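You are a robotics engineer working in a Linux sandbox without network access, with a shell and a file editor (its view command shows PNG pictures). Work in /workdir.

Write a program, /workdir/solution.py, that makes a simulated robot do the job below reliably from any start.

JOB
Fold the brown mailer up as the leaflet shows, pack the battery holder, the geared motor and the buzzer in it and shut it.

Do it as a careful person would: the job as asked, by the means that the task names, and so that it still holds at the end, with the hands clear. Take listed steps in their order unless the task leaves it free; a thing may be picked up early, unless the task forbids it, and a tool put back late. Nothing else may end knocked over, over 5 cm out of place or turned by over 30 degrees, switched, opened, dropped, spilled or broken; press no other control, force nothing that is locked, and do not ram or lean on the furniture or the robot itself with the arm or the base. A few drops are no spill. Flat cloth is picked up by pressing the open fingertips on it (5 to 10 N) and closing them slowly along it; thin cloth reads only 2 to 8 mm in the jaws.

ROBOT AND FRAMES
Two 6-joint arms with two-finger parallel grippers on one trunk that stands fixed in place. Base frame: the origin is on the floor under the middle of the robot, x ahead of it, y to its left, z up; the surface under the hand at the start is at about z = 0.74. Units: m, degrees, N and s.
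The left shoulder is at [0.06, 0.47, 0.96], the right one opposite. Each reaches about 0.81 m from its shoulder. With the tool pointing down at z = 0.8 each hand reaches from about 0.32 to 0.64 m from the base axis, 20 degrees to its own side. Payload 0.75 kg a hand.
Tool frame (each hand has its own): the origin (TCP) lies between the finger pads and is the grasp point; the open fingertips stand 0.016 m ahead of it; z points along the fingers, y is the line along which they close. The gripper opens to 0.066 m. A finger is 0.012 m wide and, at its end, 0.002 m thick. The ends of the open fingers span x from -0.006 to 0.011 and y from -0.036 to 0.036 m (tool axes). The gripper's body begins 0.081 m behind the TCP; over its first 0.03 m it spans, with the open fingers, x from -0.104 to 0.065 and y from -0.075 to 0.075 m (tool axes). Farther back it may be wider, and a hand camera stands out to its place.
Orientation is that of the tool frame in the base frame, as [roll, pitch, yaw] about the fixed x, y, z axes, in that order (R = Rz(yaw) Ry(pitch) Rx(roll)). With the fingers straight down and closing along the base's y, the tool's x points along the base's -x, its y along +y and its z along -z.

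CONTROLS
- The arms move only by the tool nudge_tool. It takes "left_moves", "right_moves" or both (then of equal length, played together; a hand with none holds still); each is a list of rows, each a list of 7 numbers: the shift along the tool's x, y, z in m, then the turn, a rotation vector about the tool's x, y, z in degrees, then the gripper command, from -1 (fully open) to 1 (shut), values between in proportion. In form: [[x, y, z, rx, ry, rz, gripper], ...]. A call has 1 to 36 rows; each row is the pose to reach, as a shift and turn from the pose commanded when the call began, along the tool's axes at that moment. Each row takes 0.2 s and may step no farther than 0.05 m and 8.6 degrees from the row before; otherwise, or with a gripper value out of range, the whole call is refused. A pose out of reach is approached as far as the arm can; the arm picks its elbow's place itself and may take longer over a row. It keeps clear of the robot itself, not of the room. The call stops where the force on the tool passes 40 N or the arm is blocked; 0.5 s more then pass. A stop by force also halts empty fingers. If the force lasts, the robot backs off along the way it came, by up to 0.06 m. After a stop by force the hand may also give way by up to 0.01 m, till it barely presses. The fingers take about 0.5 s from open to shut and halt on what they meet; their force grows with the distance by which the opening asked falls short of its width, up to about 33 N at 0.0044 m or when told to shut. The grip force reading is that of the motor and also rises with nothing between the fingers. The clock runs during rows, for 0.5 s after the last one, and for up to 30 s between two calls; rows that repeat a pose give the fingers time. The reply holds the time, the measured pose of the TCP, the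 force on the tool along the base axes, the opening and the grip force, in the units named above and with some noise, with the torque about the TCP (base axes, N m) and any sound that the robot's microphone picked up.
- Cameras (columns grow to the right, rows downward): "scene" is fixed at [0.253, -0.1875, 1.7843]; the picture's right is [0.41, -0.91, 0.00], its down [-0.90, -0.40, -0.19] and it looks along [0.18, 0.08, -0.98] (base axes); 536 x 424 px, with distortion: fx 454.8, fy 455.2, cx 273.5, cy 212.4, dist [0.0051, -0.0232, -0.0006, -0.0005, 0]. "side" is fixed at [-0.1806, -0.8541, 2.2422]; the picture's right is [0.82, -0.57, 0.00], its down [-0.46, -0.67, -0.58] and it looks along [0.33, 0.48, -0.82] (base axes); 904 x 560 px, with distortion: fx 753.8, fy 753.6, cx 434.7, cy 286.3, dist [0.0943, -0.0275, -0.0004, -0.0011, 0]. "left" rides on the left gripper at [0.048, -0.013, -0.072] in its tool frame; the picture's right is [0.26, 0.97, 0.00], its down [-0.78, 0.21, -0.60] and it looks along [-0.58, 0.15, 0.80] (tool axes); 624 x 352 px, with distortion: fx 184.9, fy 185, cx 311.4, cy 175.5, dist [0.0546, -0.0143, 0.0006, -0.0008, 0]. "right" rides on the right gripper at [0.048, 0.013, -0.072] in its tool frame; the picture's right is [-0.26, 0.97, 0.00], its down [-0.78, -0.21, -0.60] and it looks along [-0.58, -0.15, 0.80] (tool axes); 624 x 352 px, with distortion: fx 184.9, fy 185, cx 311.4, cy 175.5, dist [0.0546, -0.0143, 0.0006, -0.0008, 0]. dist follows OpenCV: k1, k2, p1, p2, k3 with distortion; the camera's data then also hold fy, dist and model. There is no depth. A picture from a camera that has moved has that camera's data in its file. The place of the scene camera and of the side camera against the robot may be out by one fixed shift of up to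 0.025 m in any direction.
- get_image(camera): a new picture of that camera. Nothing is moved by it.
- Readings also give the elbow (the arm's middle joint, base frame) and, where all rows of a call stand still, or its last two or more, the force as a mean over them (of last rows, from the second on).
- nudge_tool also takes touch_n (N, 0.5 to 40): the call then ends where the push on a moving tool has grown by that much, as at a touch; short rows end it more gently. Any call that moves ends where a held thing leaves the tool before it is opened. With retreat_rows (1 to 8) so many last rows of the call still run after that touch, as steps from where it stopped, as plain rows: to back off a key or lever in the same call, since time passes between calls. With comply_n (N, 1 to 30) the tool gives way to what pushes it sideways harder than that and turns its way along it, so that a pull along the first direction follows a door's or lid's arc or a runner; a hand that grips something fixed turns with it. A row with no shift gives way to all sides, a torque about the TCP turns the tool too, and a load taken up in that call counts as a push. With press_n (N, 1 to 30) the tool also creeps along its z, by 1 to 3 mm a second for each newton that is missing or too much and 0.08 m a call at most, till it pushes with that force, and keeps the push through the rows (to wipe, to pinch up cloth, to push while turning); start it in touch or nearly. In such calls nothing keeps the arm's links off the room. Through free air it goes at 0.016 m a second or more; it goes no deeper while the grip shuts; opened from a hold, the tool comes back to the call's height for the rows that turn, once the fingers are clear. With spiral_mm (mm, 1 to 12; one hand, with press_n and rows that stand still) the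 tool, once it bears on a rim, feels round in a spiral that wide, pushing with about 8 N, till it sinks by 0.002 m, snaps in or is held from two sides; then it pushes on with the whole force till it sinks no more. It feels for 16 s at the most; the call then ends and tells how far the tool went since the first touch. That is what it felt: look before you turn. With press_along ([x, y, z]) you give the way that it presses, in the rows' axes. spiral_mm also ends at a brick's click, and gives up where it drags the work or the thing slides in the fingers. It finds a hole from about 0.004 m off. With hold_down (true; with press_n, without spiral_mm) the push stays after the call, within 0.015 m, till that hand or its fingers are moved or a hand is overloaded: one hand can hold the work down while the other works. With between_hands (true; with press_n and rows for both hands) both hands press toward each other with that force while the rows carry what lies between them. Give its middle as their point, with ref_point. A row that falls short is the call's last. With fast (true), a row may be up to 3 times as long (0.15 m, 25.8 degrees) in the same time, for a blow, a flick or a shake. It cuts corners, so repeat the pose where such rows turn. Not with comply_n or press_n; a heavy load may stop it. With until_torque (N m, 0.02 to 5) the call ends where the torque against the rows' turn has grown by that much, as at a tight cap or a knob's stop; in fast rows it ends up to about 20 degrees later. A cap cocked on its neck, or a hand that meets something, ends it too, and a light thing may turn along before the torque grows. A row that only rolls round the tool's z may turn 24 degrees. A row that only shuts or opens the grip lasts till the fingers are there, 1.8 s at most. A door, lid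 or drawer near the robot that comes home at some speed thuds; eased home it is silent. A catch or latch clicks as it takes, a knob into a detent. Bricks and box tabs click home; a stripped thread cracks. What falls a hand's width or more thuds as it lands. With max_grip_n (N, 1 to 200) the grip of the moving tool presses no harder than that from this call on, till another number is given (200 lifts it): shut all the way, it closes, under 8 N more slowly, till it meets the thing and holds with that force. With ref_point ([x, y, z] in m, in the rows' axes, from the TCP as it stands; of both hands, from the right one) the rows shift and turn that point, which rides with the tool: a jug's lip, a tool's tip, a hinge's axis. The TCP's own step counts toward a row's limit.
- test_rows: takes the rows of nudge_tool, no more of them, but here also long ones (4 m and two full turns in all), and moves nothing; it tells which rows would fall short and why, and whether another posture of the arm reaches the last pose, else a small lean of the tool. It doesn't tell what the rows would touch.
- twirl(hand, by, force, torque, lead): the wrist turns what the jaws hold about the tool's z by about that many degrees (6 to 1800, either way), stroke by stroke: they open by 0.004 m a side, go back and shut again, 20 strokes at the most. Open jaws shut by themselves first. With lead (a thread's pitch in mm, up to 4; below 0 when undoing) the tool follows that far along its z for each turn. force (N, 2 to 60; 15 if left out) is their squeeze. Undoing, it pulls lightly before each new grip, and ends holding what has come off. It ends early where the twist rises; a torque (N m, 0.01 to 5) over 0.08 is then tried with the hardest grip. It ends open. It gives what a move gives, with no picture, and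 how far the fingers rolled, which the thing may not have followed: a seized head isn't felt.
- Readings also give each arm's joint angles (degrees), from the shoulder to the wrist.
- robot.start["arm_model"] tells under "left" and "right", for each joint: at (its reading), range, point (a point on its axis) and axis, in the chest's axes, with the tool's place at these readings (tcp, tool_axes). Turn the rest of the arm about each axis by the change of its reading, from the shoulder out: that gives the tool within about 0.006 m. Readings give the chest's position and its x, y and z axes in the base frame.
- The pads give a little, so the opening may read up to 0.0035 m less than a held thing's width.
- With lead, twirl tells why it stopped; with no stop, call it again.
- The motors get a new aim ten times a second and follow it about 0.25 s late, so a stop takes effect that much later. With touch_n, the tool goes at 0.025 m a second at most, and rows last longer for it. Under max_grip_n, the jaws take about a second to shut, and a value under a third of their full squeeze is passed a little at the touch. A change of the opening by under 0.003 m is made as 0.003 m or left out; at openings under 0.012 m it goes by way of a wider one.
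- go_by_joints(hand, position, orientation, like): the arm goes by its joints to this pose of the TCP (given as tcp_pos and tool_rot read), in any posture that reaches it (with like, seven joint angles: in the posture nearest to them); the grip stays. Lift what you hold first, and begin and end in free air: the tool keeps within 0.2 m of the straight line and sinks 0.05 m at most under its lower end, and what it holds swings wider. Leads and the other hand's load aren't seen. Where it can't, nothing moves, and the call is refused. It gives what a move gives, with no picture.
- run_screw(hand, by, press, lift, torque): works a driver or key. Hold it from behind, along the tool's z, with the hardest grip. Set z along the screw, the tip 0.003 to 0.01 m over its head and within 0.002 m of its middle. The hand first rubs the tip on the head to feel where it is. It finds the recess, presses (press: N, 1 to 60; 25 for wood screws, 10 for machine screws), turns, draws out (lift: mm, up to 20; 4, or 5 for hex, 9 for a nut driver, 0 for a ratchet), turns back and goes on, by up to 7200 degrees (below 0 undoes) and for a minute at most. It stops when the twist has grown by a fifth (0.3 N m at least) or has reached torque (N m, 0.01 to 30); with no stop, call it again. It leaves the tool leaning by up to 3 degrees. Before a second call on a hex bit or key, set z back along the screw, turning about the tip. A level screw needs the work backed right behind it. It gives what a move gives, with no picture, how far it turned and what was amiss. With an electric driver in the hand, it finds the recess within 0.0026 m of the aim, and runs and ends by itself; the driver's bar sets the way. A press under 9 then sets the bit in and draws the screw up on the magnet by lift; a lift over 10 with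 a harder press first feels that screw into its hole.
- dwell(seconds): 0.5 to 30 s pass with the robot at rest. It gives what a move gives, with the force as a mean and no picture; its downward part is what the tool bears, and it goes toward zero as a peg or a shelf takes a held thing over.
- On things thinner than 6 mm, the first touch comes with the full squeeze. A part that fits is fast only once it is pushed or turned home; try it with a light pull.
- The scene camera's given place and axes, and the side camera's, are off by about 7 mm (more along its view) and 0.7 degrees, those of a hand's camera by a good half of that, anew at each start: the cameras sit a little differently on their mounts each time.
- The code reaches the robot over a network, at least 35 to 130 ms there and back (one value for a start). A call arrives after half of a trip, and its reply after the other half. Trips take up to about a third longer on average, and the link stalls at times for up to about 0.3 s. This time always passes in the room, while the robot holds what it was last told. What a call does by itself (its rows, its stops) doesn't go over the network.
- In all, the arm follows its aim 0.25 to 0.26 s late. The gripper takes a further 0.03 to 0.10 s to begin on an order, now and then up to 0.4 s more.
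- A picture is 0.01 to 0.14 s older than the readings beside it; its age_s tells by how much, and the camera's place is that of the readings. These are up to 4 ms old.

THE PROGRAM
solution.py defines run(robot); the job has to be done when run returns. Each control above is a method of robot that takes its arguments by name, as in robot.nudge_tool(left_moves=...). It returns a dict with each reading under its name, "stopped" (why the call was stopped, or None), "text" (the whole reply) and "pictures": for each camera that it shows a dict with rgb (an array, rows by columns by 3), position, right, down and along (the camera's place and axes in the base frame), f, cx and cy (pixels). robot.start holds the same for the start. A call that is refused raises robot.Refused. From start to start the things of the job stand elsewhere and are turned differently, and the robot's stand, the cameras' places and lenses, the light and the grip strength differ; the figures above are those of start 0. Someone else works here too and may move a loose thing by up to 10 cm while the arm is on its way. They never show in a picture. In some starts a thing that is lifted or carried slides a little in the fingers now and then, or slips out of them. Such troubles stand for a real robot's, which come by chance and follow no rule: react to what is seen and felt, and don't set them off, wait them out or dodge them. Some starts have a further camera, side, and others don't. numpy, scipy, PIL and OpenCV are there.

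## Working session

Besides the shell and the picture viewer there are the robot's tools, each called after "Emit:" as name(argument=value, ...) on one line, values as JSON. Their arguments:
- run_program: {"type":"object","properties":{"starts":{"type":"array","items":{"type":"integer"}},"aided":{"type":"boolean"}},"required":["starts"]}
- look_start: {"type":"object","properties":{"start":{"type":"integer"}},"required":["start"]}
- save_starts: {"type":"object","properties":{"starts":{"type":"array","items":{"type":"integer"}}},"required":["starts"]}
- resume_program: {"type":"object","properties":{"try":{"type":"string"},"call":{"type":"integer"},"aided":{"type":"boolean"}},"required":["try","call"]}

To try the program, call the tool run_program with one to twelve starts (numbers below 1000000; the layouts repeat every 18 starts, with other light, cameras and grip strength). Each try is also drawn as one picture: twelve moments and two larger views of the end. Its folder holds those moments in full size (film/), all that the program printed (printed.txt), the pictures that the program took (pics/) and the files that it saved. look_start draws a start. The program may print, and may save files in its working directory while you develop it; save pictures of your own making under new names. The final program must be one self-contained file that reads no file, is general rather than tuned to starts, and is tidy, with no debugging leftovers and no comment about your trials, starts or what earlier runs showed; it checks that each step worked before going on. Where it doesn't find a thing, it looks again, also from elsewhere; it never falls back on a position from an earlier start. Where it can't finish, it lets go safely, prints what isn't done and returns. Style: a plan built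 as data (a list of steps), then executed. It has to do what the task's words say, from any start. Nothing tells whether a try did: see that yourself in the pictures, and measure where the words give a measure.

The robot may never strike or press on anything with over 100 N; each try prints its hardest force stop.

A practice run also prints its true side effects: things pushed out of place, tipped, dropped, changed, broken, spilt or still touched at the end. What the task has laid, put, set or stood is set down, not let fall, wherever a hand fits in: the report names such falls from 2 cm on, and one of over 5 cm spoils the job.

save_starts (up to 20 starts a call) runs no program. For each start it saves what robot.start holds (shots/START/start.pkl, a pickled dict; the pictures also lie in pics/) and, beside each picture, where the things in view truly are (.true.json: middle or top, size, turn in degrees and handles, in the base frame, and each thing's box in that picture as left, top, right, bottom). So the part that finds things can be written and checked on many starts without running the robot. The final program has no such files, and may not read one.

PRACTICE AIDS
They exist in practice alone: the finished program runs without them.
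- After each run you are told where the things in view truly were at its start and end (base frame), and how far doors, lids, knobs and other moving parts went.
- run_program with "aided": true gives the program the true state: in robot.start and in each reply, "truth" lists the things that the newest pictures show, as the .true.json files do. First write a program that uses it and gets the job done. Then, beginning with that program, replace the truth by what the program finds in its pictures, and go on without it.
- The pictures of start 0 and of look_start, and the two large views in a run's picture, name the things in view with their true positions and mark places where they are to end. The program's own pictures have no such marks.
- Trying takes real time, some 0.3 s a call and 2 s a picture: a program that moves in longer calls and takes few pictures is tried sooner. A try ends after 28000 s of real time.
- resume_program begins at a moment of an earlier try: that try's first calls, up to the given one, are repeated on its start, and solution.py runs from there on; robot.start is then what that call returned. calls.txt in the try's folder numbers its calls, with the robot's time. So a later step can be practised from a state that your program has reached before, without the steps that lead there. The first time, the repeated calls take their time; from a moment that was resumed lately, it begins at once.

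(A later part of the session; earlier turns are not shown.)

Emit:
resume_program(try="010_start14", call=47, aided=true)

```text
start 14: the program ran to its end; ended at 146 s after 44 calls; force stops 0; side effects: none; picture: runs/018_start14/film.png
truly, at the start (base frame, m): brown mailer middle [0.309, -0.025, 0.741], turned -104.0 degrees; battery holder middle [0.396, 0.338, 0.749], turned 33.0 degrees; brown mailer inside top [0.313, -0.026, 0.743], turned -104.0 degrees; geared motor middle [0.352, -0.459, 0.749], turned 122.0 degrees; buzzer middle [0.489, -0.262, 0.748], turned 80.0 degrees; brown mailer left outer wall middle [0.341, 0.104, 0.741], turned to -0.0 degrees (shut 90.0, open 0.0); brown mailer left back ear middle [0.428, 0.071, 0.741], turned to 0.0 degrees (shut 90.0, open 0.0); brown mailer left wall top middle [0.35, 0.14, 0.741], turned to 0.0 degrees (shut 90.0, open 0.0); brown mailer left front ear middle [0.25, 0.115, 0.741], turned to -0.0 degrees (shut 90.0, open 0.0); brown mailer right back ear middle [0.368, -0.165, 0.741], turned to 0.0 degrees (shut 90.0, open 0.0); brown mailer back wall middle [0.399, -0.047, 0.741], turned to -0.0 degrees (shut 90.0, open 0.0); brown mailer left inner wall middle [0.359, 0.176, 0.741], turned to 0.0 degrees (shut 90.0, open 0.0); brown mailer right lid wing middle [0.461, -0.179, 0.741], turned to 0.0 degrees (shut 90.0, open 0.0); brown mailer right inner wall middle [0.259, -0.225, 0.741], turned to 0.0 degrees (shut 90.0, open 0.0); brown mailer front wall middle [0.219, -0.002, 0.741], turned to 0.0 degrees (shut 90.0, open 0.0); brown mailer right wall top middle [0.268, -0.189, 0.741], turned to 0.0 degrees (shut 90.0, open 0.0)
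truly, at the end (base frame, m): brown mailer middle [0.329, -0.002, 0.742], turned -93.0 degrees; battery holder middle [0.421, 0.413, 0.749], turned 35.0 degrees; brown mailer inside top [0.333, -0.002, 0.743], turned -93.0 degrees; geared motor middle [0.352, -0.459, 0.749], turned 122.0 degrees; buzzer middle [0.489, -0.262, 0.748], turned 80.0 degrees; brown mailer left back ear middle [0.428, 0.114, 0.742], turned to 0.3 degrees (shut 90.0, open 0.0); brown mailer right back ear middle [0.413, -0.128, 0.742], turned to 0.0 degrees (shut 90.0, open 0.0); brown mailer back wall middle [0.422, -0.007, 0.741], turned to -0.0 degrees (shut 90.0, open 0.0); brown mailer left outer wall middle [0.337, 0.13, 0.741], turned to -0.0 degrees (shut 90.0, open 0.0); brown mailer left lid wing middle [0.52, 0.099, 0.742], turned to 0.0 degrees (shut 90.0, open 0.0); brown mailer left wall top middle [0.339, 0.168, 0.742], turned to 0.0 degrees (shut 90.0, open 0.0); brown mailer right lid wing middle [0.507, -0.125, 0.742], turned to 0.0 degrees (shut 90.0, open 0.0); brown mailer right outer wall middle [0.321, -0.134, 0.742], turned to 0.0 degrees (shut 90.0, open 0.0); brown mailer left inner wall middle [0.341, 0.204, 0.742], turned to -0.0 degrees (shut 90.0, open 0.0); brown mailer lid middle [0.513, -0.013, 0.742], turned to 0.0 degrees (shut 90.0, open 0.0); brown mailer right wall top middle [0.319, -0.171, 0.742], turned to 0.1 degrees (shut 90.0, open 0.0)
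truly, parts that move: brown mailer left outer wall turns from 90 (shut) to 0 (open) degrees: -0 at the start, -0 to -0 on the way, -0 at the end; brown mailer left back ear turns from 90 (shut) to 0 (open) degrees: 0 at the start, 0 to 1 on the way, 0.3 at the end; brown mailer left wall top turns from 90 (shut) to 0 (open) degrees: 0 at the start, 0 to 0 on the way, 0 at the end; brown mailer left front ear turns from 90 (shut) to 0 (open) degrees: -0 at the start, -0 to -0 on the way, 0 at the end; brown mailer right back ear turns from 90 (shut) to 0 (open) degrees: 0 at the start, 0 to 0 on the way, 0 at the end; brown mailer back wall turns from 90 (shut) to 0 (open) degrees: -0 at the start, -0 to -0 on the way, -0 at the end; brown mailer left inner wall turns from 90 (shut) to 0 (open) degrees: 0 at the start, 0 to 0 on the way, -0 at the end; brown mailer right lid wing turns from 90 (shut) to 0 (open) degrees: 0 at the start, 0 to 0 on the way, 0 at the end
hold [60.6 84.8  3.3] [ 2.1  2.2 11.2] [ -1.   -1.3 -12.1]
reloc [-1.6  0.5] -0.85 146 136
[57] up [152.8  89.8   0.8] [149.   89.5   1.1] [ 1.  -5.4 -1.4] [133.   84.2  24.2]: M[0.329, -0.002, 0.742] -93.0 t0 LBE=1.0
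[59] free: M[0.329, -0.002, 0.742] -93.0 t0 LBE=1.0
[67] up [153.2  89.3   1. ] [148.7  89.5   1.1] [ 1.9 -6.2 -1.5] [134.3  83.7  25.5]: M[0.329, -0.002, 0.742] -93.0 t0 LBE=0.8
[69] free: M[0.329, -0.002, 0.742] -93.0 t0 LBE=0.8
[77] up [152.1  88.7   0.8] [148.6  91.6   0.6] [-2.  -2.9  1.8] [132.6  84.2  25.4]: M[0.329, -0.002, 0.742] -93.0 t0 
[79] free: M[0.329, -0.002, 0.742] -93.0 t0 
[87] up [153.3  90.6   0.8] [148.9  89.9   0.9] [ 1.8 -6.5 -2.6] [136.1  83.8  25. ]: M[0.329, -0.002, 0.742] -93.0 t0 LBE=0.3
[89] free: M[0.329, -0.002, 0.742] -93.0 t0 LBE=0.3
reloc [0.2 0.2] -0.08 132 121
CHECKPOINT ear call 91
```

```bash
cd /workdir; ls dev runs; wc -l dev/*.py
```

```text
dev:
all.py
arm.py
blank.py
cal0.py
cam.py
card.py
drv0.py
exp1.py
exp10.py
exp11.py
exp12.py
exp2.py
exp3.py
exp4.py
exp5.py
exp6.py
exp7.py
exp8.py
exp9.py
fing.py
fiterr.py
harness.py
kin.py
lay.py
mk.sh
mont.py
move.py
ops0.py
ortho.py
regall.py
stiff.py
util.py
v.py
z.py

runs:
002_start0
003_start12
003_start14
004_start14
005_start14
006_start14
007_start14
008_start14
009_start14
010_start14
011_start14
012_start14
013_start14
014_start14
015_start14
016_start14
017_start12
017_start16
017_start2
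017_start32
017_start8
018_start14
    6 dev/all.py
  109 dev/arm.py
   62 dev/blank.py
   40 dev/cal0.py
   22 dev/cam.py
   30 dev/card.py
   40 dev/drv0.py
   32 dev/exp1.py
   16 dev/exp10.py
   30 dev/exp11.py
   22 dev/exp12.py
   30 dev/exp2.py
   22 dev/exp3.py
   23 dev/exp4.py
   26 dev/exp5.py
   21 dev/exp6.py
   17 dev/exp7.py
   14 dev/exp8.py
   15 dev/exp9.py
   29 dev/fing.py
   38 dev/fiterr.py
   38 dev/harness.py
   51 dev/kin.py
   16 dev/lay.py
   14 dev/mont.py
   92 dev/move.py
   70 dev/ops0.py
   31 dev/ortho.py
   17 dev/regall.py
   27 dev/stiff.py
    7 dev/util.py
   18 dev/v.py
   10 dev/z.py
 1035 total
```

```bash
cd /workdir; cat dev/mk.sh; cat dev/kin.py dev/cam.py dev/arm.py
```

```text
#!/bin/bash
cd /workdir; cat dev/kin.py dev/cam.py dev/blank.py dev/fing.py dev/arm.py dev/cal0.py dev/harness.py dev/util.py dev/move.py dev/card.py "$@" > solution.py; python3 -c "import ast;ast.parse(open('solution.py').read())"
import numpy as np
from scipy.spatial.transform import Rotation as Rot
HANDS = ('left', 'right')
def rx(a):
    c, s = np.cos(a), np.sin(a); return np.array([[1, 0, 0], [0, c, -s], [0, s, c]])
def ry(a):
    c, s = np.cos(a), np.sin(a); return np.array([[c, 0, s], [0, 1, 0], [-s, 0, c]])
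def rz(a):
    c, s = np.cos(a), np.sin(a); return np.array([[c, -s, 0], [s, c, 0], [0, 0, 1]])
def pose(R=None, p=(0, 0, 0)):
    T = np.eye(4)
    if R is not None: T[:3, :3] = R
    T[:3, 3] = p
    return T
def inv(T): return pose(T[:3, :3].T, -T[:3, :3].T @ T[:3, 3])
def apply(T, P): return np.asarray(P, float) @ T[:3, :3].T + T[:3, 3]
def rotvec(R): return Rot.from_matrix(R).as_rotvec()
def exp6(v): return pose(Rot.from_rotvec(v[3:]).as_matrix(), v[:3])
def log6(T): return np.r_[T[:3, 3], rotvec(T[:3, :3])]
def unit(v):
    v = np.asarray(v, float); return v / np.linalg.norm(v)
def from_rpy(p, rpy): return pose(Rot.from_euler('xyz', rpy, degrees=True).as_matrix(), p)
SHOULDER = {'left': np.array([0.06, 0.47, 0.96]), 'right': np.array([0.06, -0.47, 0.96])}
UPPER, FORE, HAND = np.array([0.06, 0, 0.3]), 0.3, 0.1997
Q_LO = np.radians([-175, -104, 2, -175, -105, -175]); Q_HI = np.radians([175, 70, 178, 175, 126, 175])
def chain(h, q):
    """frames after each joint (own joint convention, same for both arms)"""
    R1 = rz(q[0]); R2 = R1 @ ry(q[1]); p0 = SHOULDER[h]
    p1 = p0 + R2 @ UPPER; R3 = R2 @ ry(q[2]); R4 = R3 @ rz(q[3])
    p2 = p1 + R3[:, 2] * FORE; R5 = R4 @ ry(q[4]); R6 = R5 @ rz(q[5])
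    return [pose(R1, p0), pose(R2, p0), pose(R3, p1), pose(R4, p2), pose(R5, p2), pose(R6, p2 + R6[:, 2] * HAND)]
def fk(h, q): return chain(h, q)[-1]
def ik(h, T, near=None, flip=None):
    w = T[:3, 3] - T[:3, 2] * HAND - SHOULDER[h]
    a = np.linalg.norm(UPPER); off = np.arctan2(UPPER[0], UPPER[2]); d = np.linalg.norm(w)
    if d >= a + FORE: return None
    q1 = np.arctan2(w[1], w[0])
    q2 = np.arctan2(np.hypot(w[0], w[1]), w[2]) - np.arccos(np.clip((a * a + d * d - FORE ** 2) / (2 * a * d), -1, 1)) - off
    q3 = np.pi - np.arccos(np.clip((a * a + FORE ** 2 - d * d) / (2 * a * FORE), -1, 1)) + off
    M = (rz(q1) @ ry(q2 + q3)).T @ T[:3, :3]
    sols = []
    for s in (1, -1):
        q5 = s * np.arccos(np.clip(M[2, 2], -1, 1))
        sols.append(np.array([q1, q2, q3, np.arctan2(s * M[1, 2], s * M[0, 2]), q5, np.arctan2(s * M[2, 1], -s * M[2, 0])]))
    if flip is not None: return sols[flip]
    if near is None: return sols[0]
    for q in sols: q[3:] = near[3:] + (q[3:] - near[3:] + np.pi) % (2 * np.pi) - np.pi
    return min(sols, key=lambda q: np.abs(q - near).sum())
def q_read(h, a):
    a = np.radians(np.delete(np.array(a, float), 2))
    return a * (np.array([-1, 1, 1, -1, 1, -1]) if h == 'left' else 1)
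import cv2
class View:
    def __init__(s, pic):
        s.rgb = np.asarray(pic['rgb']); s.f = np.array([pic['f'], pic.get('fy', pic['f'])]); s.c = np.array([pic['cx'], pic['cy']])
        s.dist = np.array(pic.get('dist', np.zeros(5)), float)
        U, _, V = np.linalg.svd(np.c_[pic['right'], pic['down'], pic['along']])
        s.given = pose(U @ V, pic['position']); s.T = s.given.copy(); s.h, s.w = s.rgb.shape[:2]
    def pixel(s, X):
        z = np.maximum(X[..., 2], 1e-4); x, y = X[..., 0] / z, X[..., 1] / z
        k1, k2, p1, p2, k3 = s.dist; r2 = np.minimum(x * x + y * y, 4.2); g = 1 + r2 * (k1 + r2 * (k2 + r2 * k3))
        return np.stack([x * g + 2 * p1 * x * y + p2 * (r2 + 2 * x * x), y * g + p1 * (r2 + 2 * y * y) + 2 * p2 * x * y], -1) * s.f + s.c
    def project(s, P, T=None): return s.pixel(apply(inv(s.T if T is None else T), P))
    def rays(s, uv):
        K = np.array([[s.f[0], 0, s.c[0]], [0, s.f[1], s.c[1]], [0, 0, 1]])
        xy = cv2.undistortPointsIter(np.asarray(uv, float).reshape(-1, 1, 2), K, s.dist, None, None, (cv2.TERM_CRITERIA_COUNT, 30, 0)).reshape(-1, 2)
        return np.c_[xy, np.ones(len(xy))]
    def on_plane(s, uv, z):
        d = s.rays(uv) @ s.T[:3, :3].T
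        return s.T[:3, 3] + d * ((z - s.T[2, 3]) / d[:, 2])[:, None]
    def plan(s, img, B, xs, ys, z=0.0):
        X, Y = np.meshgrid(xs, ys); uv = s.project(apply(B, np.stack([X, Y, np.full_like(X, z)], -1))).astype(np.float32)
        return cv2.remap(img, uv[..., 0], uv[..., 1], cv2.INTER_LINEAR)
TABLE = 0.74
def tool_pose(p, z, x_hint):
    z = unit(z); x = np.asarray(x_hint, float); x = unit(x - z * (x @ z))
    return pose(np.c_[x, np.cross(z, x), z], p)
def flat(x, y, yaw): return pose(rz(yaw), [x, y, TABLE])
def gravity(h, q):
    c = chain(h, q)
    masses = [(1, 0.8, apply(c[1], [0.02, 0, 0.21])), (2, 0.32, apply(c[2], [0, 0, 0.1])), (3, 0.41, apply(c[2], [0, 0, 0.25])), (4, 0.115, apply(c[4], [0, 0, 0.04])), (5, 0.85, apply(c[5], [-0.015, 0, -0.105]))]
    out = np.zeros(6)
    for j, k in ((1, 1), (2, 1), (3, 2), (4, 1)):
        a = c[j][:3, k]
        out[j] = sum(9.81 * m * ((p - c[j][:3, 3]) @ [a[1], -a[0], 0]) for i, m, p in masses if i >= j)
    return out
SAG = np.radians([0, 0.14, 0.11, 0.55, 0.15, 0]); PLAY = np.radians([0.12, 0.1, 0.42, 0.18, 0.2, 0.22]); PLAY_LOAD = np.radians([0, 0.075, 0, 0, 0, 0])
CAL_SIGMA = np.r_[[0.003] * 3, [0.005] * 3, [0.005] * 3, [0.008] * 3, [0.015] * 3, [0.06] * 3]
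class Arm:
    def __init__(s, h, start):
        s.h = h; s.x = np.zeros(18); s.grip = -1.0; s.views = []; s.fingers = []
        s.q = q_read(h, start[h + '_joint angles']); s.take(start)
        s.mount0 = inv(s.read) @ View(start['pictures'][h]).given
        s.q_cmd = s.q.copy(); s.q_aim = s.q.copy(); s.side = np.zeros(6); s.bias = np.zeros(6); s.cmd = s.read.copy()
    def take(s, r):
        s.read = from_rpy(r[s.h + '_tcp_pos'], r[s.h + '_tool_rot']); s.width = r[s.h + '_grip_width']
        q = q_read(s.h, r[s.h + '_joint angles']); fine = ik(s.h, s.read, q)
        s.q = fine if fine is not None and np.abs(fine - q).max() < 0.02 else q
        s.force = np.array(r[s.h + '_ft_force'])
    def tool(s, q=None, x=None):
        x = s.x if x is None else x; S = pose(p=SHOULDER[s.h])
        return S @ exp6(x[:6]) @ inv(S) @ fk(s.h, (s.q if q is None else q) + x[12:])
    def mount(s, x=None): return s.mount0 @ exp6((s.x if x is None else x)[6:12])
    def joints(s, T, near):
        S = pose(p=SHOULDER[s.h]); q = ik(s.h, S @ inv(exp6(s.x[:6])) @ inv(S) @ T, near + s.x[12:])
        return None if q is None else q - s.x[12:]
    def aim(s): return s.tool(s.q_aim)
    def order(s, q):
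        """the motor command that brings the joints from their last aim to q against weight and friction"""
        s.side = np.clip(s.side + (q - s.q_aim) / np.radians(0.1), -1, 1); s.q_aim = q; g = gravity(s.h, q)
        s.q_cmd = q - SAG * g + (PLAY + PLAY_LOAD * np.abs(g)) * s.side + s.bias
        return fk(s.h, s.q_cmd)
def calibrate(arms, B, views):
    """fits both arms' joint zeros, stands and camera mounts, and the blank's place, to the registered views"""
    def res(x):
        Bx = B @ pose(rz(x[38]), [x[36], x[37], 0]); out = []
        for i, a in enumerate(arms):
            xa = x[18 * i:18 * i + 18]; M = a.mount(xa)
            out += [L @ log6(inv(Bx @ C) @ a.tool(q, xa) @ M) for h, q, C, L in views if h == a.h]
            out += [((v.project(P, M) - uv) * n).sum(1) for v, P, n, uv in a.fingers]
        return np.concatenate(out)
    x = np.r_[arms[0].x, arms[1].x, 0, 0, 0]
    for scale in (30, 2.5): x, H = solve(res, x, np.r_[CAL_SIGMA, CAL_SIGMA, 0.015, 0.015, 0.03], np.zeros(39), scale)
    arms[0].x, arms[1].x = x[:18], x[18:36]
    return B @ pose(rz(x[38]), [x[36], x[37], 0]), res(x)
def whiten(H): return np.linalg.inv(np.linalg.cholesky(np.linalg.inv(H + np.eye(6)) + np.diag([0.0004 ** 2] * 3 + [0.002 ** 2] * 3)))
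class Trouble(Exception): pass
class Rig:
    def __init__(s, robot):
        s.robot = robot; s.arm = {h: Arm(h, robot.start) for h in HANDS}; s.reply = robot.start
    def take(s, r):
        s.reply = r
        for a in s.arm.values(): a.take(r)
    def jump(s, h, q):
        a = s.arm[h]; T = a.order(q)
        s.take(s.robot.go_by_joints(hand=h, position=T[:3, 3].tolist(), orientation=Rot.from_matrix(T[:3, :3]).as_euler('xyz', degrees=True).tolist(), like=np.insert(np.degrees(q * q_read(h, [np.degrees(1)] * 7)), 2, 0).tolist()))
        a.cmd = T
    def play(s, paths, grips=None, **kw):
        """paths: joint aims, one a row, for one or both hands"""
        n = max(len(p) for p in paths.values()); grips = grips or {}
        for i in range(0, n, 36):
            moves = {}
            for h, p in paths.items():
                a = s.arm[h]; a.grip = grips.get(h, a.grip); back = inv(a.cmd); rows = []
                for q in (list(p) + [p[-1]] * n)[:n][i:i + 36]:
                    a.cmd = a.order(q); v = log6(back @ a.cmd); rows.append(np.r_[v[:3], np.degrees(v[3:]), a.grip].tolist())
                moves[h + '_moves'] = rows
            s.take(s.robot.nudge_tool(**moves, **kw))
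            if s.reply['stopped']: raise Trouble(s.reply['stopped'])
    def track(s, h, poses, step=0.02, turn=5.0):
        """joint aims along straight lines through the poses"""
        a = s.arm[h]; q = a.q_aim; A = a.aim(); out = []
        for T in poses:
            d = T[:3, 3] - A[:3, 3]; w = rotvec(A[:3, :3].T @ T[:3, :3])
            n = int(max(np.linalg.norm(d) / step, np.degrees(np.linalg.norm(w)) / turn)) + 1
            for k in range(1, n + 1):
                q = a.joints(pose(A[:3, :3] @ Rot.from_rotvec(w * k / n).as_matrix(), A[:3, 3] + d * k / n), q)
                if q is None or (q < Q_LO + 0.02).any() or (q > Q_HI - 0.02).any(): raise Trouble('the %s hand cannot reach its aim %s' % (h, q if q is None else np.degrees(q)))
                out.append(q)
            A = T
        return out
    def move(s, h, poses, step=0.02, grip=None, **kw):
        s.play({h: s.track(h, poses, step)}, None if grip is None else {h: grip}, **kw)
    def swing(s, h, q):
        a = s.arm[h]; Q = [a.q_aim + (q - a.q_aim) * t for t in np.linspace(0, 1, 21)]; T = [fk(h, x) for x in Q]
        d = np.array([log6(inv(A) @ B) for A, B in zip(T[:-1], T[1:])])
        n = int(20 * max(np.linalg.norm(d[:, :3], axis=1).max() / 0.032, np.degrees(np.linalg.norm(d[:, 3:], axis=1).max()) / 6.5)) + 1
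        return [a.q_aim + (q - a.q_aim) * k / n for k in range(1, n + 1)]
    def settle(s, h, tol=0.0008, tries=4):
        a = s.arm[h]
        for k in range(tries):
            if np.linalg.norm(a.tool()[:3, 3] - a.aim()[:3, 3]) < tol: return
            e = a.q_aim - a.q; big = np.abs(e) > np.radians([0.06, 0.06, 0.08, 0.2, 0.12, 0.4])
            turn = big & (np.sign(e) * a.side < 0.5)
            a.side = np.where(big, np.sign(e), a.side); a.bias = a.bias + np.where(big & ~turn, 0.9 * e, 0)
            s.play({h: [a.q_aim] * 2})
    def look(s, cam):
        r = s.robot.get_image(camera=cam); v = View(r['pictures'][cam])
        if cam in HANDS:
            a = s.arm[cam]; q = ik(cam, v.given @ inv(a.mount0), a.q); v.q = a.q if q is None else q
            v.T = a.tool(v.q) @ a.mount()
        return v
```

```bash
cd /workdir; cat dev/move.py dev/card.py dev/exp12.py dev/harness.py dev/util.py
```

```text
from collections import namedtuple
TABLE = 0.74; OPEN = 0.066; TIP = np.array([0.0035, 0, 0.0153]); OWN = {'left': -1, 'right': 1}; OTHER = {'left': 'right', 'right': 'left'}
X_, Y_, Z_ = np.eye(3)
def sind(a): return np.sin(np.radians(a))
def cosd(a): return np.cos(np.radians(a))
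def way(az, el): return np.array([cosd(el) * cosd(az), cosd(el) * sind(az), -sind(el)])
Stop = namedtuple('Stop', 'T width push')
def stop(h, B, p, z, x, w=0.0, finger=None, push=(0, 0, 0)):
    """a fingertip's place, the tool's axes, the opening and the force to exert, in the box frame with X toward the hand's own side"""
    m = np.array([OWN[h], 1, 1]); T = tool_pose(m * p, m * z, m * np.asarray(x, float)); off = TIP.copy()
    if finger is not None: off[1] = np.sign(T[:3, 1] @ (m * finger)) * (w / 2 + 0.001)
    T = B @ T @ pose(p=-off); F = B[:3, :3] @ (m * push)
    return Stop(T, w, np.r_[F, np.cross(T[:3, :3] @ off, F)])
def jacobian(h, q):
    c = chain(h, q); axes = [c[j][:3, k] for j, k in enumerate((2, 1, 1, 2, 1, 2))]
    return np.array([np.r_[np.cross(a, c[5][:3, 3] - T[:3, 3]), a] for a, T in zip(axes, c)]).T
GIVE = np.radians([0.75, 0.15, 0.16, 0.8, 0.35, 2.0])
def order(a, q, push):
    load = jacobian(a.h, q).T @ push; g = gravity(a.h, q); want = q + GIVE * load
    a.side = np.clip(a.side + (want - getattr(a, 'want', a.q_aim)) / np.radians(0.1), -1, 1); a.q_aim, a.want, a.push = q, want, push
    a.q_cmd = want - SAG * g + (PLAY + PLAY_LOAD * np.abs(g)) * a.side + a.bias
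    return fk(a.h, a.q_cmd)
def felt(a):
    load = (a.want - a.q) / GIVE; W = GIVE / np.radians([0.15, 0.25, 0.25, 0.3, 0.25, 1.0]); J = jacobian(a.h, a.q)[:3].T
    return np.linalg.lstsq(J * W[:, None], load * W, rcond=None)[0]
def tip_of(rig, h, B, finger=None):
    a = rig.arm[h]; m = np.array([OWN[h], 1, 1]); T = inv(B) @ a.tool(); off = TIP.copy()
    if finger is not None: off[1] = np.sign(T[:3, 1] @ (m * finger)) * (a.width / 2 + 0.001)
    return m * apply(T, off)
def balls(a, q, w):
    """the hand and forearm as balls"""
    T = a.tool(q); c = chain(a.h, q + a.x[12:]); out = []
    for s in (1, -1):
        out += [(0.0035 - 0.075 * t, s * (w / 2 + 0.001 + 0.27 * t), 0.0153 - t, 0.005 + 0.2 * t) for t in (0.005, 0.02, 0.04, 0.06, 0.074)]
    out += [(x, y, z, 0.02) for x in (-0.015, 0.015) for y in (-0.055, -0.02, 0.02, 0.055) for z in (-0.1, -0.125)]
    out += [(-0.08, 0, -0.105, 0.027), (-0.05, 0, -0.125, 0.025), (0.048, 0, -0.09, 0.022), (0, 0, -0.16, 0.04), (0, 0, -0.2, 0.045)]
    out = np.array(out); P = apply(T, out[:, :3]); e, wr = c[2][:3, 3], c[3][:3, 3]
    return np.r_[P, [wr + (e - wr) * t for t in (0.2, 0.4, 0.6, 0.8, 1)]], np.r_[out[:, 3], [0.04] * 5]
def gaps(rig, qs, ws):
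    b = {h: balls(rig.arm[h], qs[h], ws[h]) for h in HANDS}; (P, r), (Q, u) = b['left'], b['right']
    hands = (np.linalg.norm(P[:, None] - Q[None], axis=2) - r[:, None] - u[None]).min()
    P, r = np.r_[P, Q], np.r_[r, u]; body = r > 0.0199
    deck = (np.hypot(np.maximum(P[:, 0] - 0.176, 0), np.maximum(np.abs(P[:, 2] - 0.88) - 0.025, 0)) - r).min()
    return np.array([hands, deck, (P[body, 2] - r[body] - TABLE).min()])
def now_row(a): return np.r_[a.q_aim, (1 - a.grip) / 2 * OPEN, getattr(a, 'push', np.zeros(6))]
def rows_for(rig, h, stops, step, turn=5.0):
    a = rig.arm[h]; q = a.q_aim; A = a.aim(); e0 = now_row(a)[6:]; out = []
    for T, w, push in stops:
        d = T[:3, 3] - A[:3, 3]; v = rotvec(A[:3, :3].T @ T[:3, :3]); e = np.r_[w, push]
        n = int(max(np.linalg.norm(d) / step, np.degrees(np.linalg.norm(v)) / turn, abs(w - e0[0]) / 0.02, np.linalg.norm(e[1:4] - e0[1:4]) / 4)) + 1
        for k in range(1, n + 1):
            q = a.joints(pose(A[:3, :3] @ Rot.from_rotvec(v * k / n).as_matrix(), A[:3, 3] + d * k / n), q)
            if q is None or (q < Q_LO + 0.02).any() or (q > Q_HI - 0.02).any(): raise Trouble('the %s hand cannot reach its aim %s' % (h, q if q is None else np.degrees(q)))
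            out.append(np.r_[q, e0 + (e - e0) * k / n])
        A, e0 = T, e
    return np.array(out)
def run_rows(rig, paths, **kw):
    n = max(len(p) for p in paths.values()); now = {h: now_row(rig.arm[h]) for h in HANDS}
    paths = {h: np.stack([np.interp(np.arange(1, n + 1) / n * len(p), np.arange(len(p) + 1), c) for c in np.r_[[now[h]], p].T], 1) for h, p in paths.items()}
    at = lambda h, k: paths[h][k] if h in paths else now[h]
    g = np.min([gaps(rig, {h: at(h, k)[:6] for h in HANDS}, {h: at(h, k)[6] for h in HANDS}) for k in range(n)], 0)
    q5 = min(np.abs(p[:, 4]).min() for p in paths.values())
    if g[0] < 0.008 or g[1] < -0.009 or g[2] < 0.005 or q5 < 0.2: print('   [%d] TIGHT hands/deck/table' % rig.robot.n, g * 1e3, 'q5 %.0f' % np.degrees(q5))
    if g.min() < -0.025: raise Trouble('collision')
    for i in range(0, n, 36):
        moves = {}
        for h, p in paths.items():
            a = rig.arm[h]; back = inv(a.cmd); rows = []
            for row in p[i:i + 36]:
                a.cmd = order(a, row[:6], row[7:]); v = log6(back @ a.cmd); a.grip = float(np.clip(1 - 2 * row[6] / OPEN, -1, 1)); rows.append(np.r_[v[:3], np.degrees(v[3:]), a.grip].tolist())
            moves[h + '_moves'] = rows
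        rig.take(rig.robot.nudge_tool(**moves, **kw))
        if rig.reply['stopped']: raise Trouble(rig.reply['stopped'])
def go(rig, h, stops, step=0.01, **kw): run_rows(rig, {h: rows_for(rig, h, stops, step)}, **kw)
def both(rig, stops, step=0.01, **kw): run_rows(rig, {h: rows_for(rig, h, s, step) for h, s in stops.items()}, **kw)
def fly(rig, stops):
    paths = {}
    for h, (T, w, push) in stops.items():
        a = rig.arm[h]; q = a.joints(T, np.r_[a.q_aim[:3], 0, 1.2, 0])
        if q is None: raise Trouble('no reach')
        q[3:] = (q[3:] + np.pi) % (2 * np.pi) - np.pi
        paths[h] = np.array([np.r_[x, w, np.zeros(6)] for x in rig.swing(h, q)])
    run_rows(rig, paths)
def settle(rig, h, tol=0.0008, tries=4):
    a = rig.arm[h]
    for k in range(tries):
        if np.linalg.norm(a.tool()[:3, 3] - a.aim()[:3, 3]) < tol: return
        e = a.q_aim - a.q; big = np.abs(e) > np.radians([0.06, 0.06, 0.08, 0.2, 0.12, 0.4])
        turn = big & (np.sign(e) * a.side < 0.5)
        a.side = np.where(big, np.sign(e), a.side); a.bias = a.bias + np.where(big & ~turn, 0.9 * e, 0)
        run_rows(rig, {h: np.array([now_row(a)] * 2)})
def wait(rig, t): rig.take(rig.robot.dwell(seconds=t))
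MID = 0.0015
def panels():
    """name: (parent, a point of the crease, the way the panel lies from it, outline), all in the flat blank"""
    both = lambda half: np.r_[half, (np.array(half) * [-1, 1])[::-1]]
    P = {'base': (None, (0, 0), (0, 0), both([(98.3, -59), (98.3, 59)])),
         'front': ('base', (0, -59), (0, -1), both([(3, -116.5), (9, -121), (11, -127), (95, -127), (95, -59)])),
         'back': ('base', (0, 59), (0, 1), both([(95, 59), (95, 127)])),
         'lid': ('back', (0, 127), (0, 1), both([(87.5, 127), (87.5, 241)])),
         'tuck': ('lid', (0, 241), (0, 1), both([(81.5, 241), (81.5, 288), (77, 298), (66, 303)]))}
    ear = np.array([(95, 62), (145, 62), (148, 65), (148, 111.5), (124, 124), (95, 124.5)])
    half = {'outer': ('base', 98.3, [(98.3, -60), (166.3, -60), (166.3, 60), (98.3, 60)]),
            'top': ('outer', 166.3, [(166.3, -57), (173.2, -57), (173.2, 57), (166.3, 57)]),
            'inner': ('top', 173.2, [(173.2, -57), (240, -53), (240, 53), (173.2, 57)]),
            'front ear': ('front', 95, (ear * [1, -1])[::-1]), 'back ear': ('back', 95, ear),
            'wing': ('lid', 87.5, [(87.5, 130), (100, 132.5), (113, 141), (128, 156), (144, 180), (144.3, 213), (87.5, 236)])}
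    for h, s in OWN.items():
        for name, (parent, x, outline) in half.items():
            P[h + ' ' + name] = (h + ' ' + parent if parent in half else parent, (s * x, 0), (s, 0), (np.array(outline) * [s, 1])[::s])
    return {n: (parent, np.r_[np.array(at) * 1e-3, MID], np.cross(np.r_[way, 0], [0, 0, 1.]), np.array(outline) * 1e-3) for n, (parent, at, way, outline) in P.items()}
PANELS = panels()
def frames(angles):
    """where each panel of the flat blank goes in the box frame, for these crease angles in degrees"""
    out = {}
    for name, (parent, at, axis, outline) in PANELS.items():
        R = Rot.from_rotvec(axis * np.radians(angles.get(name, 0.0))).as_matrix()
        out[name] = out[parent] @ pose(R, at - R @ at) if parent else np.eye(4)
    return out
def on(name, angles, x, y, lift=0.0):
    """a point of a panel, lift outside its outer face; sides are given as the right one"""
    return apply(frames(angles)[name], [x, y, -lift])
def hold(rig,h,B,X,Y,az=180,el=62,x=(0,-1,0),N=13):
    H=lambda z,f=0:stop(h,B,[X,Y,z],way(az,el),x,0.0,push=(0,0,-f))
    go(rig,h,[H(0.04),H(0.012)],0.02); go(rig,h,[H(0.004),H(0.0036,N)],0.004)
    print('hold',tip_of(rig,h,B)*1e3,rig.arm[h].force,felt(rig.arm[h]))
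    return lambda: go(rig,h,[H(0.004),H(0.04)],0.015)
def lift(rig,h,B,hinge,edge,Y,name,N=4,el=62):
    x=[0,-1,0]; r=edge-hinge+0.001
    A=lambda r,t,f=0,dz=0:stop(h,B,[hinge+r*cosd(t),Y,0.0008+dz+r*sind(t)],way(180,el),x,OPEN,X_,(-f*cosd(t),0,-f*sind(t)))
    for k in range(4):
        go(rig,h,[A(r+0.005,0,dz=0.008),A(r+0.004,0)],0.005); settle(rig,h,0.0005); p0=tip_of(rig,h,B,X_)*1e3
        go(rig,h,[A(r,0),A(r-0.001,0,N)],0.003); p=tip_of(rig,h,B,X_)*1e3; f=felt(rig.arm[h])
        go(rig,h,[A(r-0.001,t,N) for t in (10,20,30)],0.004); T=show(rig,'up %s %s %s %s'%(p0,p,f,tip_of(rig,h,B,X_)*1e3),(h,))
        go(rig,h,[A(r+0.012,30),A(r+0.012,8)],0.01); T=show(rig,'free',(h,))
        if T[name]['now']>9: return
def run(robot):
    rig,st=restore(robot,'/workdir/runs/010_start14/ck_std.pkl'); B=st['B']
    h='left'; o='right'
    up=hold(rig,o,B,0.06,0.085)
    go(rig,h,[stop(h,B,[0.16,0.085,z],way(180,62),-Y_,OPEN,X_) for z in (0.05,0.02)],0.02); B=relocate(rig,h,B)
    lift(rig,h,B,0.095,0.148,0.09,'left back ear')
    up(); B=relocate(rig,h,B)
    checkpoint(rig,'ear',B=B)
import pickle, os, time
np.set_printoptions(precision=1, suppress=True, linewidth=200)
class Spy:
    def __init__(s, robot, n=0): s.r = robot; s.n = n; s.start = robot.start; s.Refused = robot.Refused; s.truth = {}; s.log = []; s.rig = None
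    def __getattr__(s, name):
        def f(**kw):
            r = getattr(s.r, name)(**kw); s.n += 1
            if name == 'get_image': pickle.dump((r['pictures'][kw['camera']], r.get('truth')), open('p%03d_%s.pkl' % (s.n, kw['camera']), 'wb'))
            if name == 'get_image': s.truth = {t['name'].replace('brown mailer ', ''): t for t in r.get('truth', [])}
            if name == 'nudge_tool' and getattr(s, 'rig', None):
                s.log.append({h: dict(cmd=a.q_cmd.copy(), aim=a.q_aim.copy(), side=a.side.copy(), pos=r[h + '_tcp_pos'], rot=r[h + '_tool_rot'], q=r[h + '_joint angles'], f=r[h + '_ft_force'], m=r[h + '_torque']) for h, a in s.rig.arm.items()}); pickle.dump(s.log, open('log.pkl', 'wb'))
            for l in r['text'].split('\n'):
                if 'sound' in l or 'heard' in l or 'click' in l: print('   [%d] %s' % (s.n, l))
            return r
        return f
def checkpoint(rig, name, **state):
    import sys, types
    m = types.ModuleType(__name__); m.__dict__.update(globals()); sys.modules[__name__] = m
    spy = rig.robot; rig.robot = None
    pickle.dump((rig, spy.n, state), open('ck_%s.pkl' % name, 'wb')); rig.robot = spy
    print('CHECKPOINT', name, 'call', spy.n)
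class _U(pickle.Unpickler):
    def find_class(s, m, n): return globals()[n] if n in globals() and not m.startswith(('numpy', 'scipy')) else super().find_class(m, n)
def restore(robot, path):
    rig, n, state = _U(open(path, 'rb')).load(); rig.robot = Spy(robot, n); rig.robot.rig = rig
    return rig, state
SHORT = {'front wall': 'F', 'back wall': 'Bk', 'lid': 'lid', 'tuck flap': 'tuck'}
def short(n): return SHORT.get(n) or ''.join(w[0] for w in n.split()).upper()
def show(rig, tag, cams=('scene',), B=None):
    T = {}
    for c in cams: rig.look(c); T.update(rig.robot.truth)
    m = T.get('brown mailer'); s = ''
    if m: s = 'M%s %s t%s' % (m['centre'], m['yaw'], m['tilt'])
    print('[%d] %s:' % (rig.robot.n, tag), s, ' '.join('%s=%.1f' % (short(n), t['now']) for n, t in sorted(T.items()) if 'now' in t and abs(t['now']) > 0.15))
    return T
def truthB(tr):
    m = [t for t in tr if t['name'] == 'brown mailer'][0]
    return flat(m['centre'][0], m['centre'][1], np.radians(m['yaw']))
def tip_pose(B,p,z,x,off):
    T=B@tool_pose(p,z,x); return T@pose(p=-np.array(off))
def relocate(rig,h,B):
    v=rig.look(h); f=register(v,inv(B)@v.T,reaches=(16,10,6,4,3),prior=(0.004,0.01)); L=whiten(f['H'])
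    D=lambda x:B@pose(rz(x[2]),[x[0],x[1],0])
    x,_=solve(lambda x:L@log6(inv(D(x)@f['C'])@v.T),np.zeros(3),[0.05,0.05,0.2],np.zeros(3),100)
    print('reloc',x[:2]*1e3,np.degrees(x[2]).round(2),len(f['r']),(abs(f['r'])<1.2).sum()); return D(x)
```

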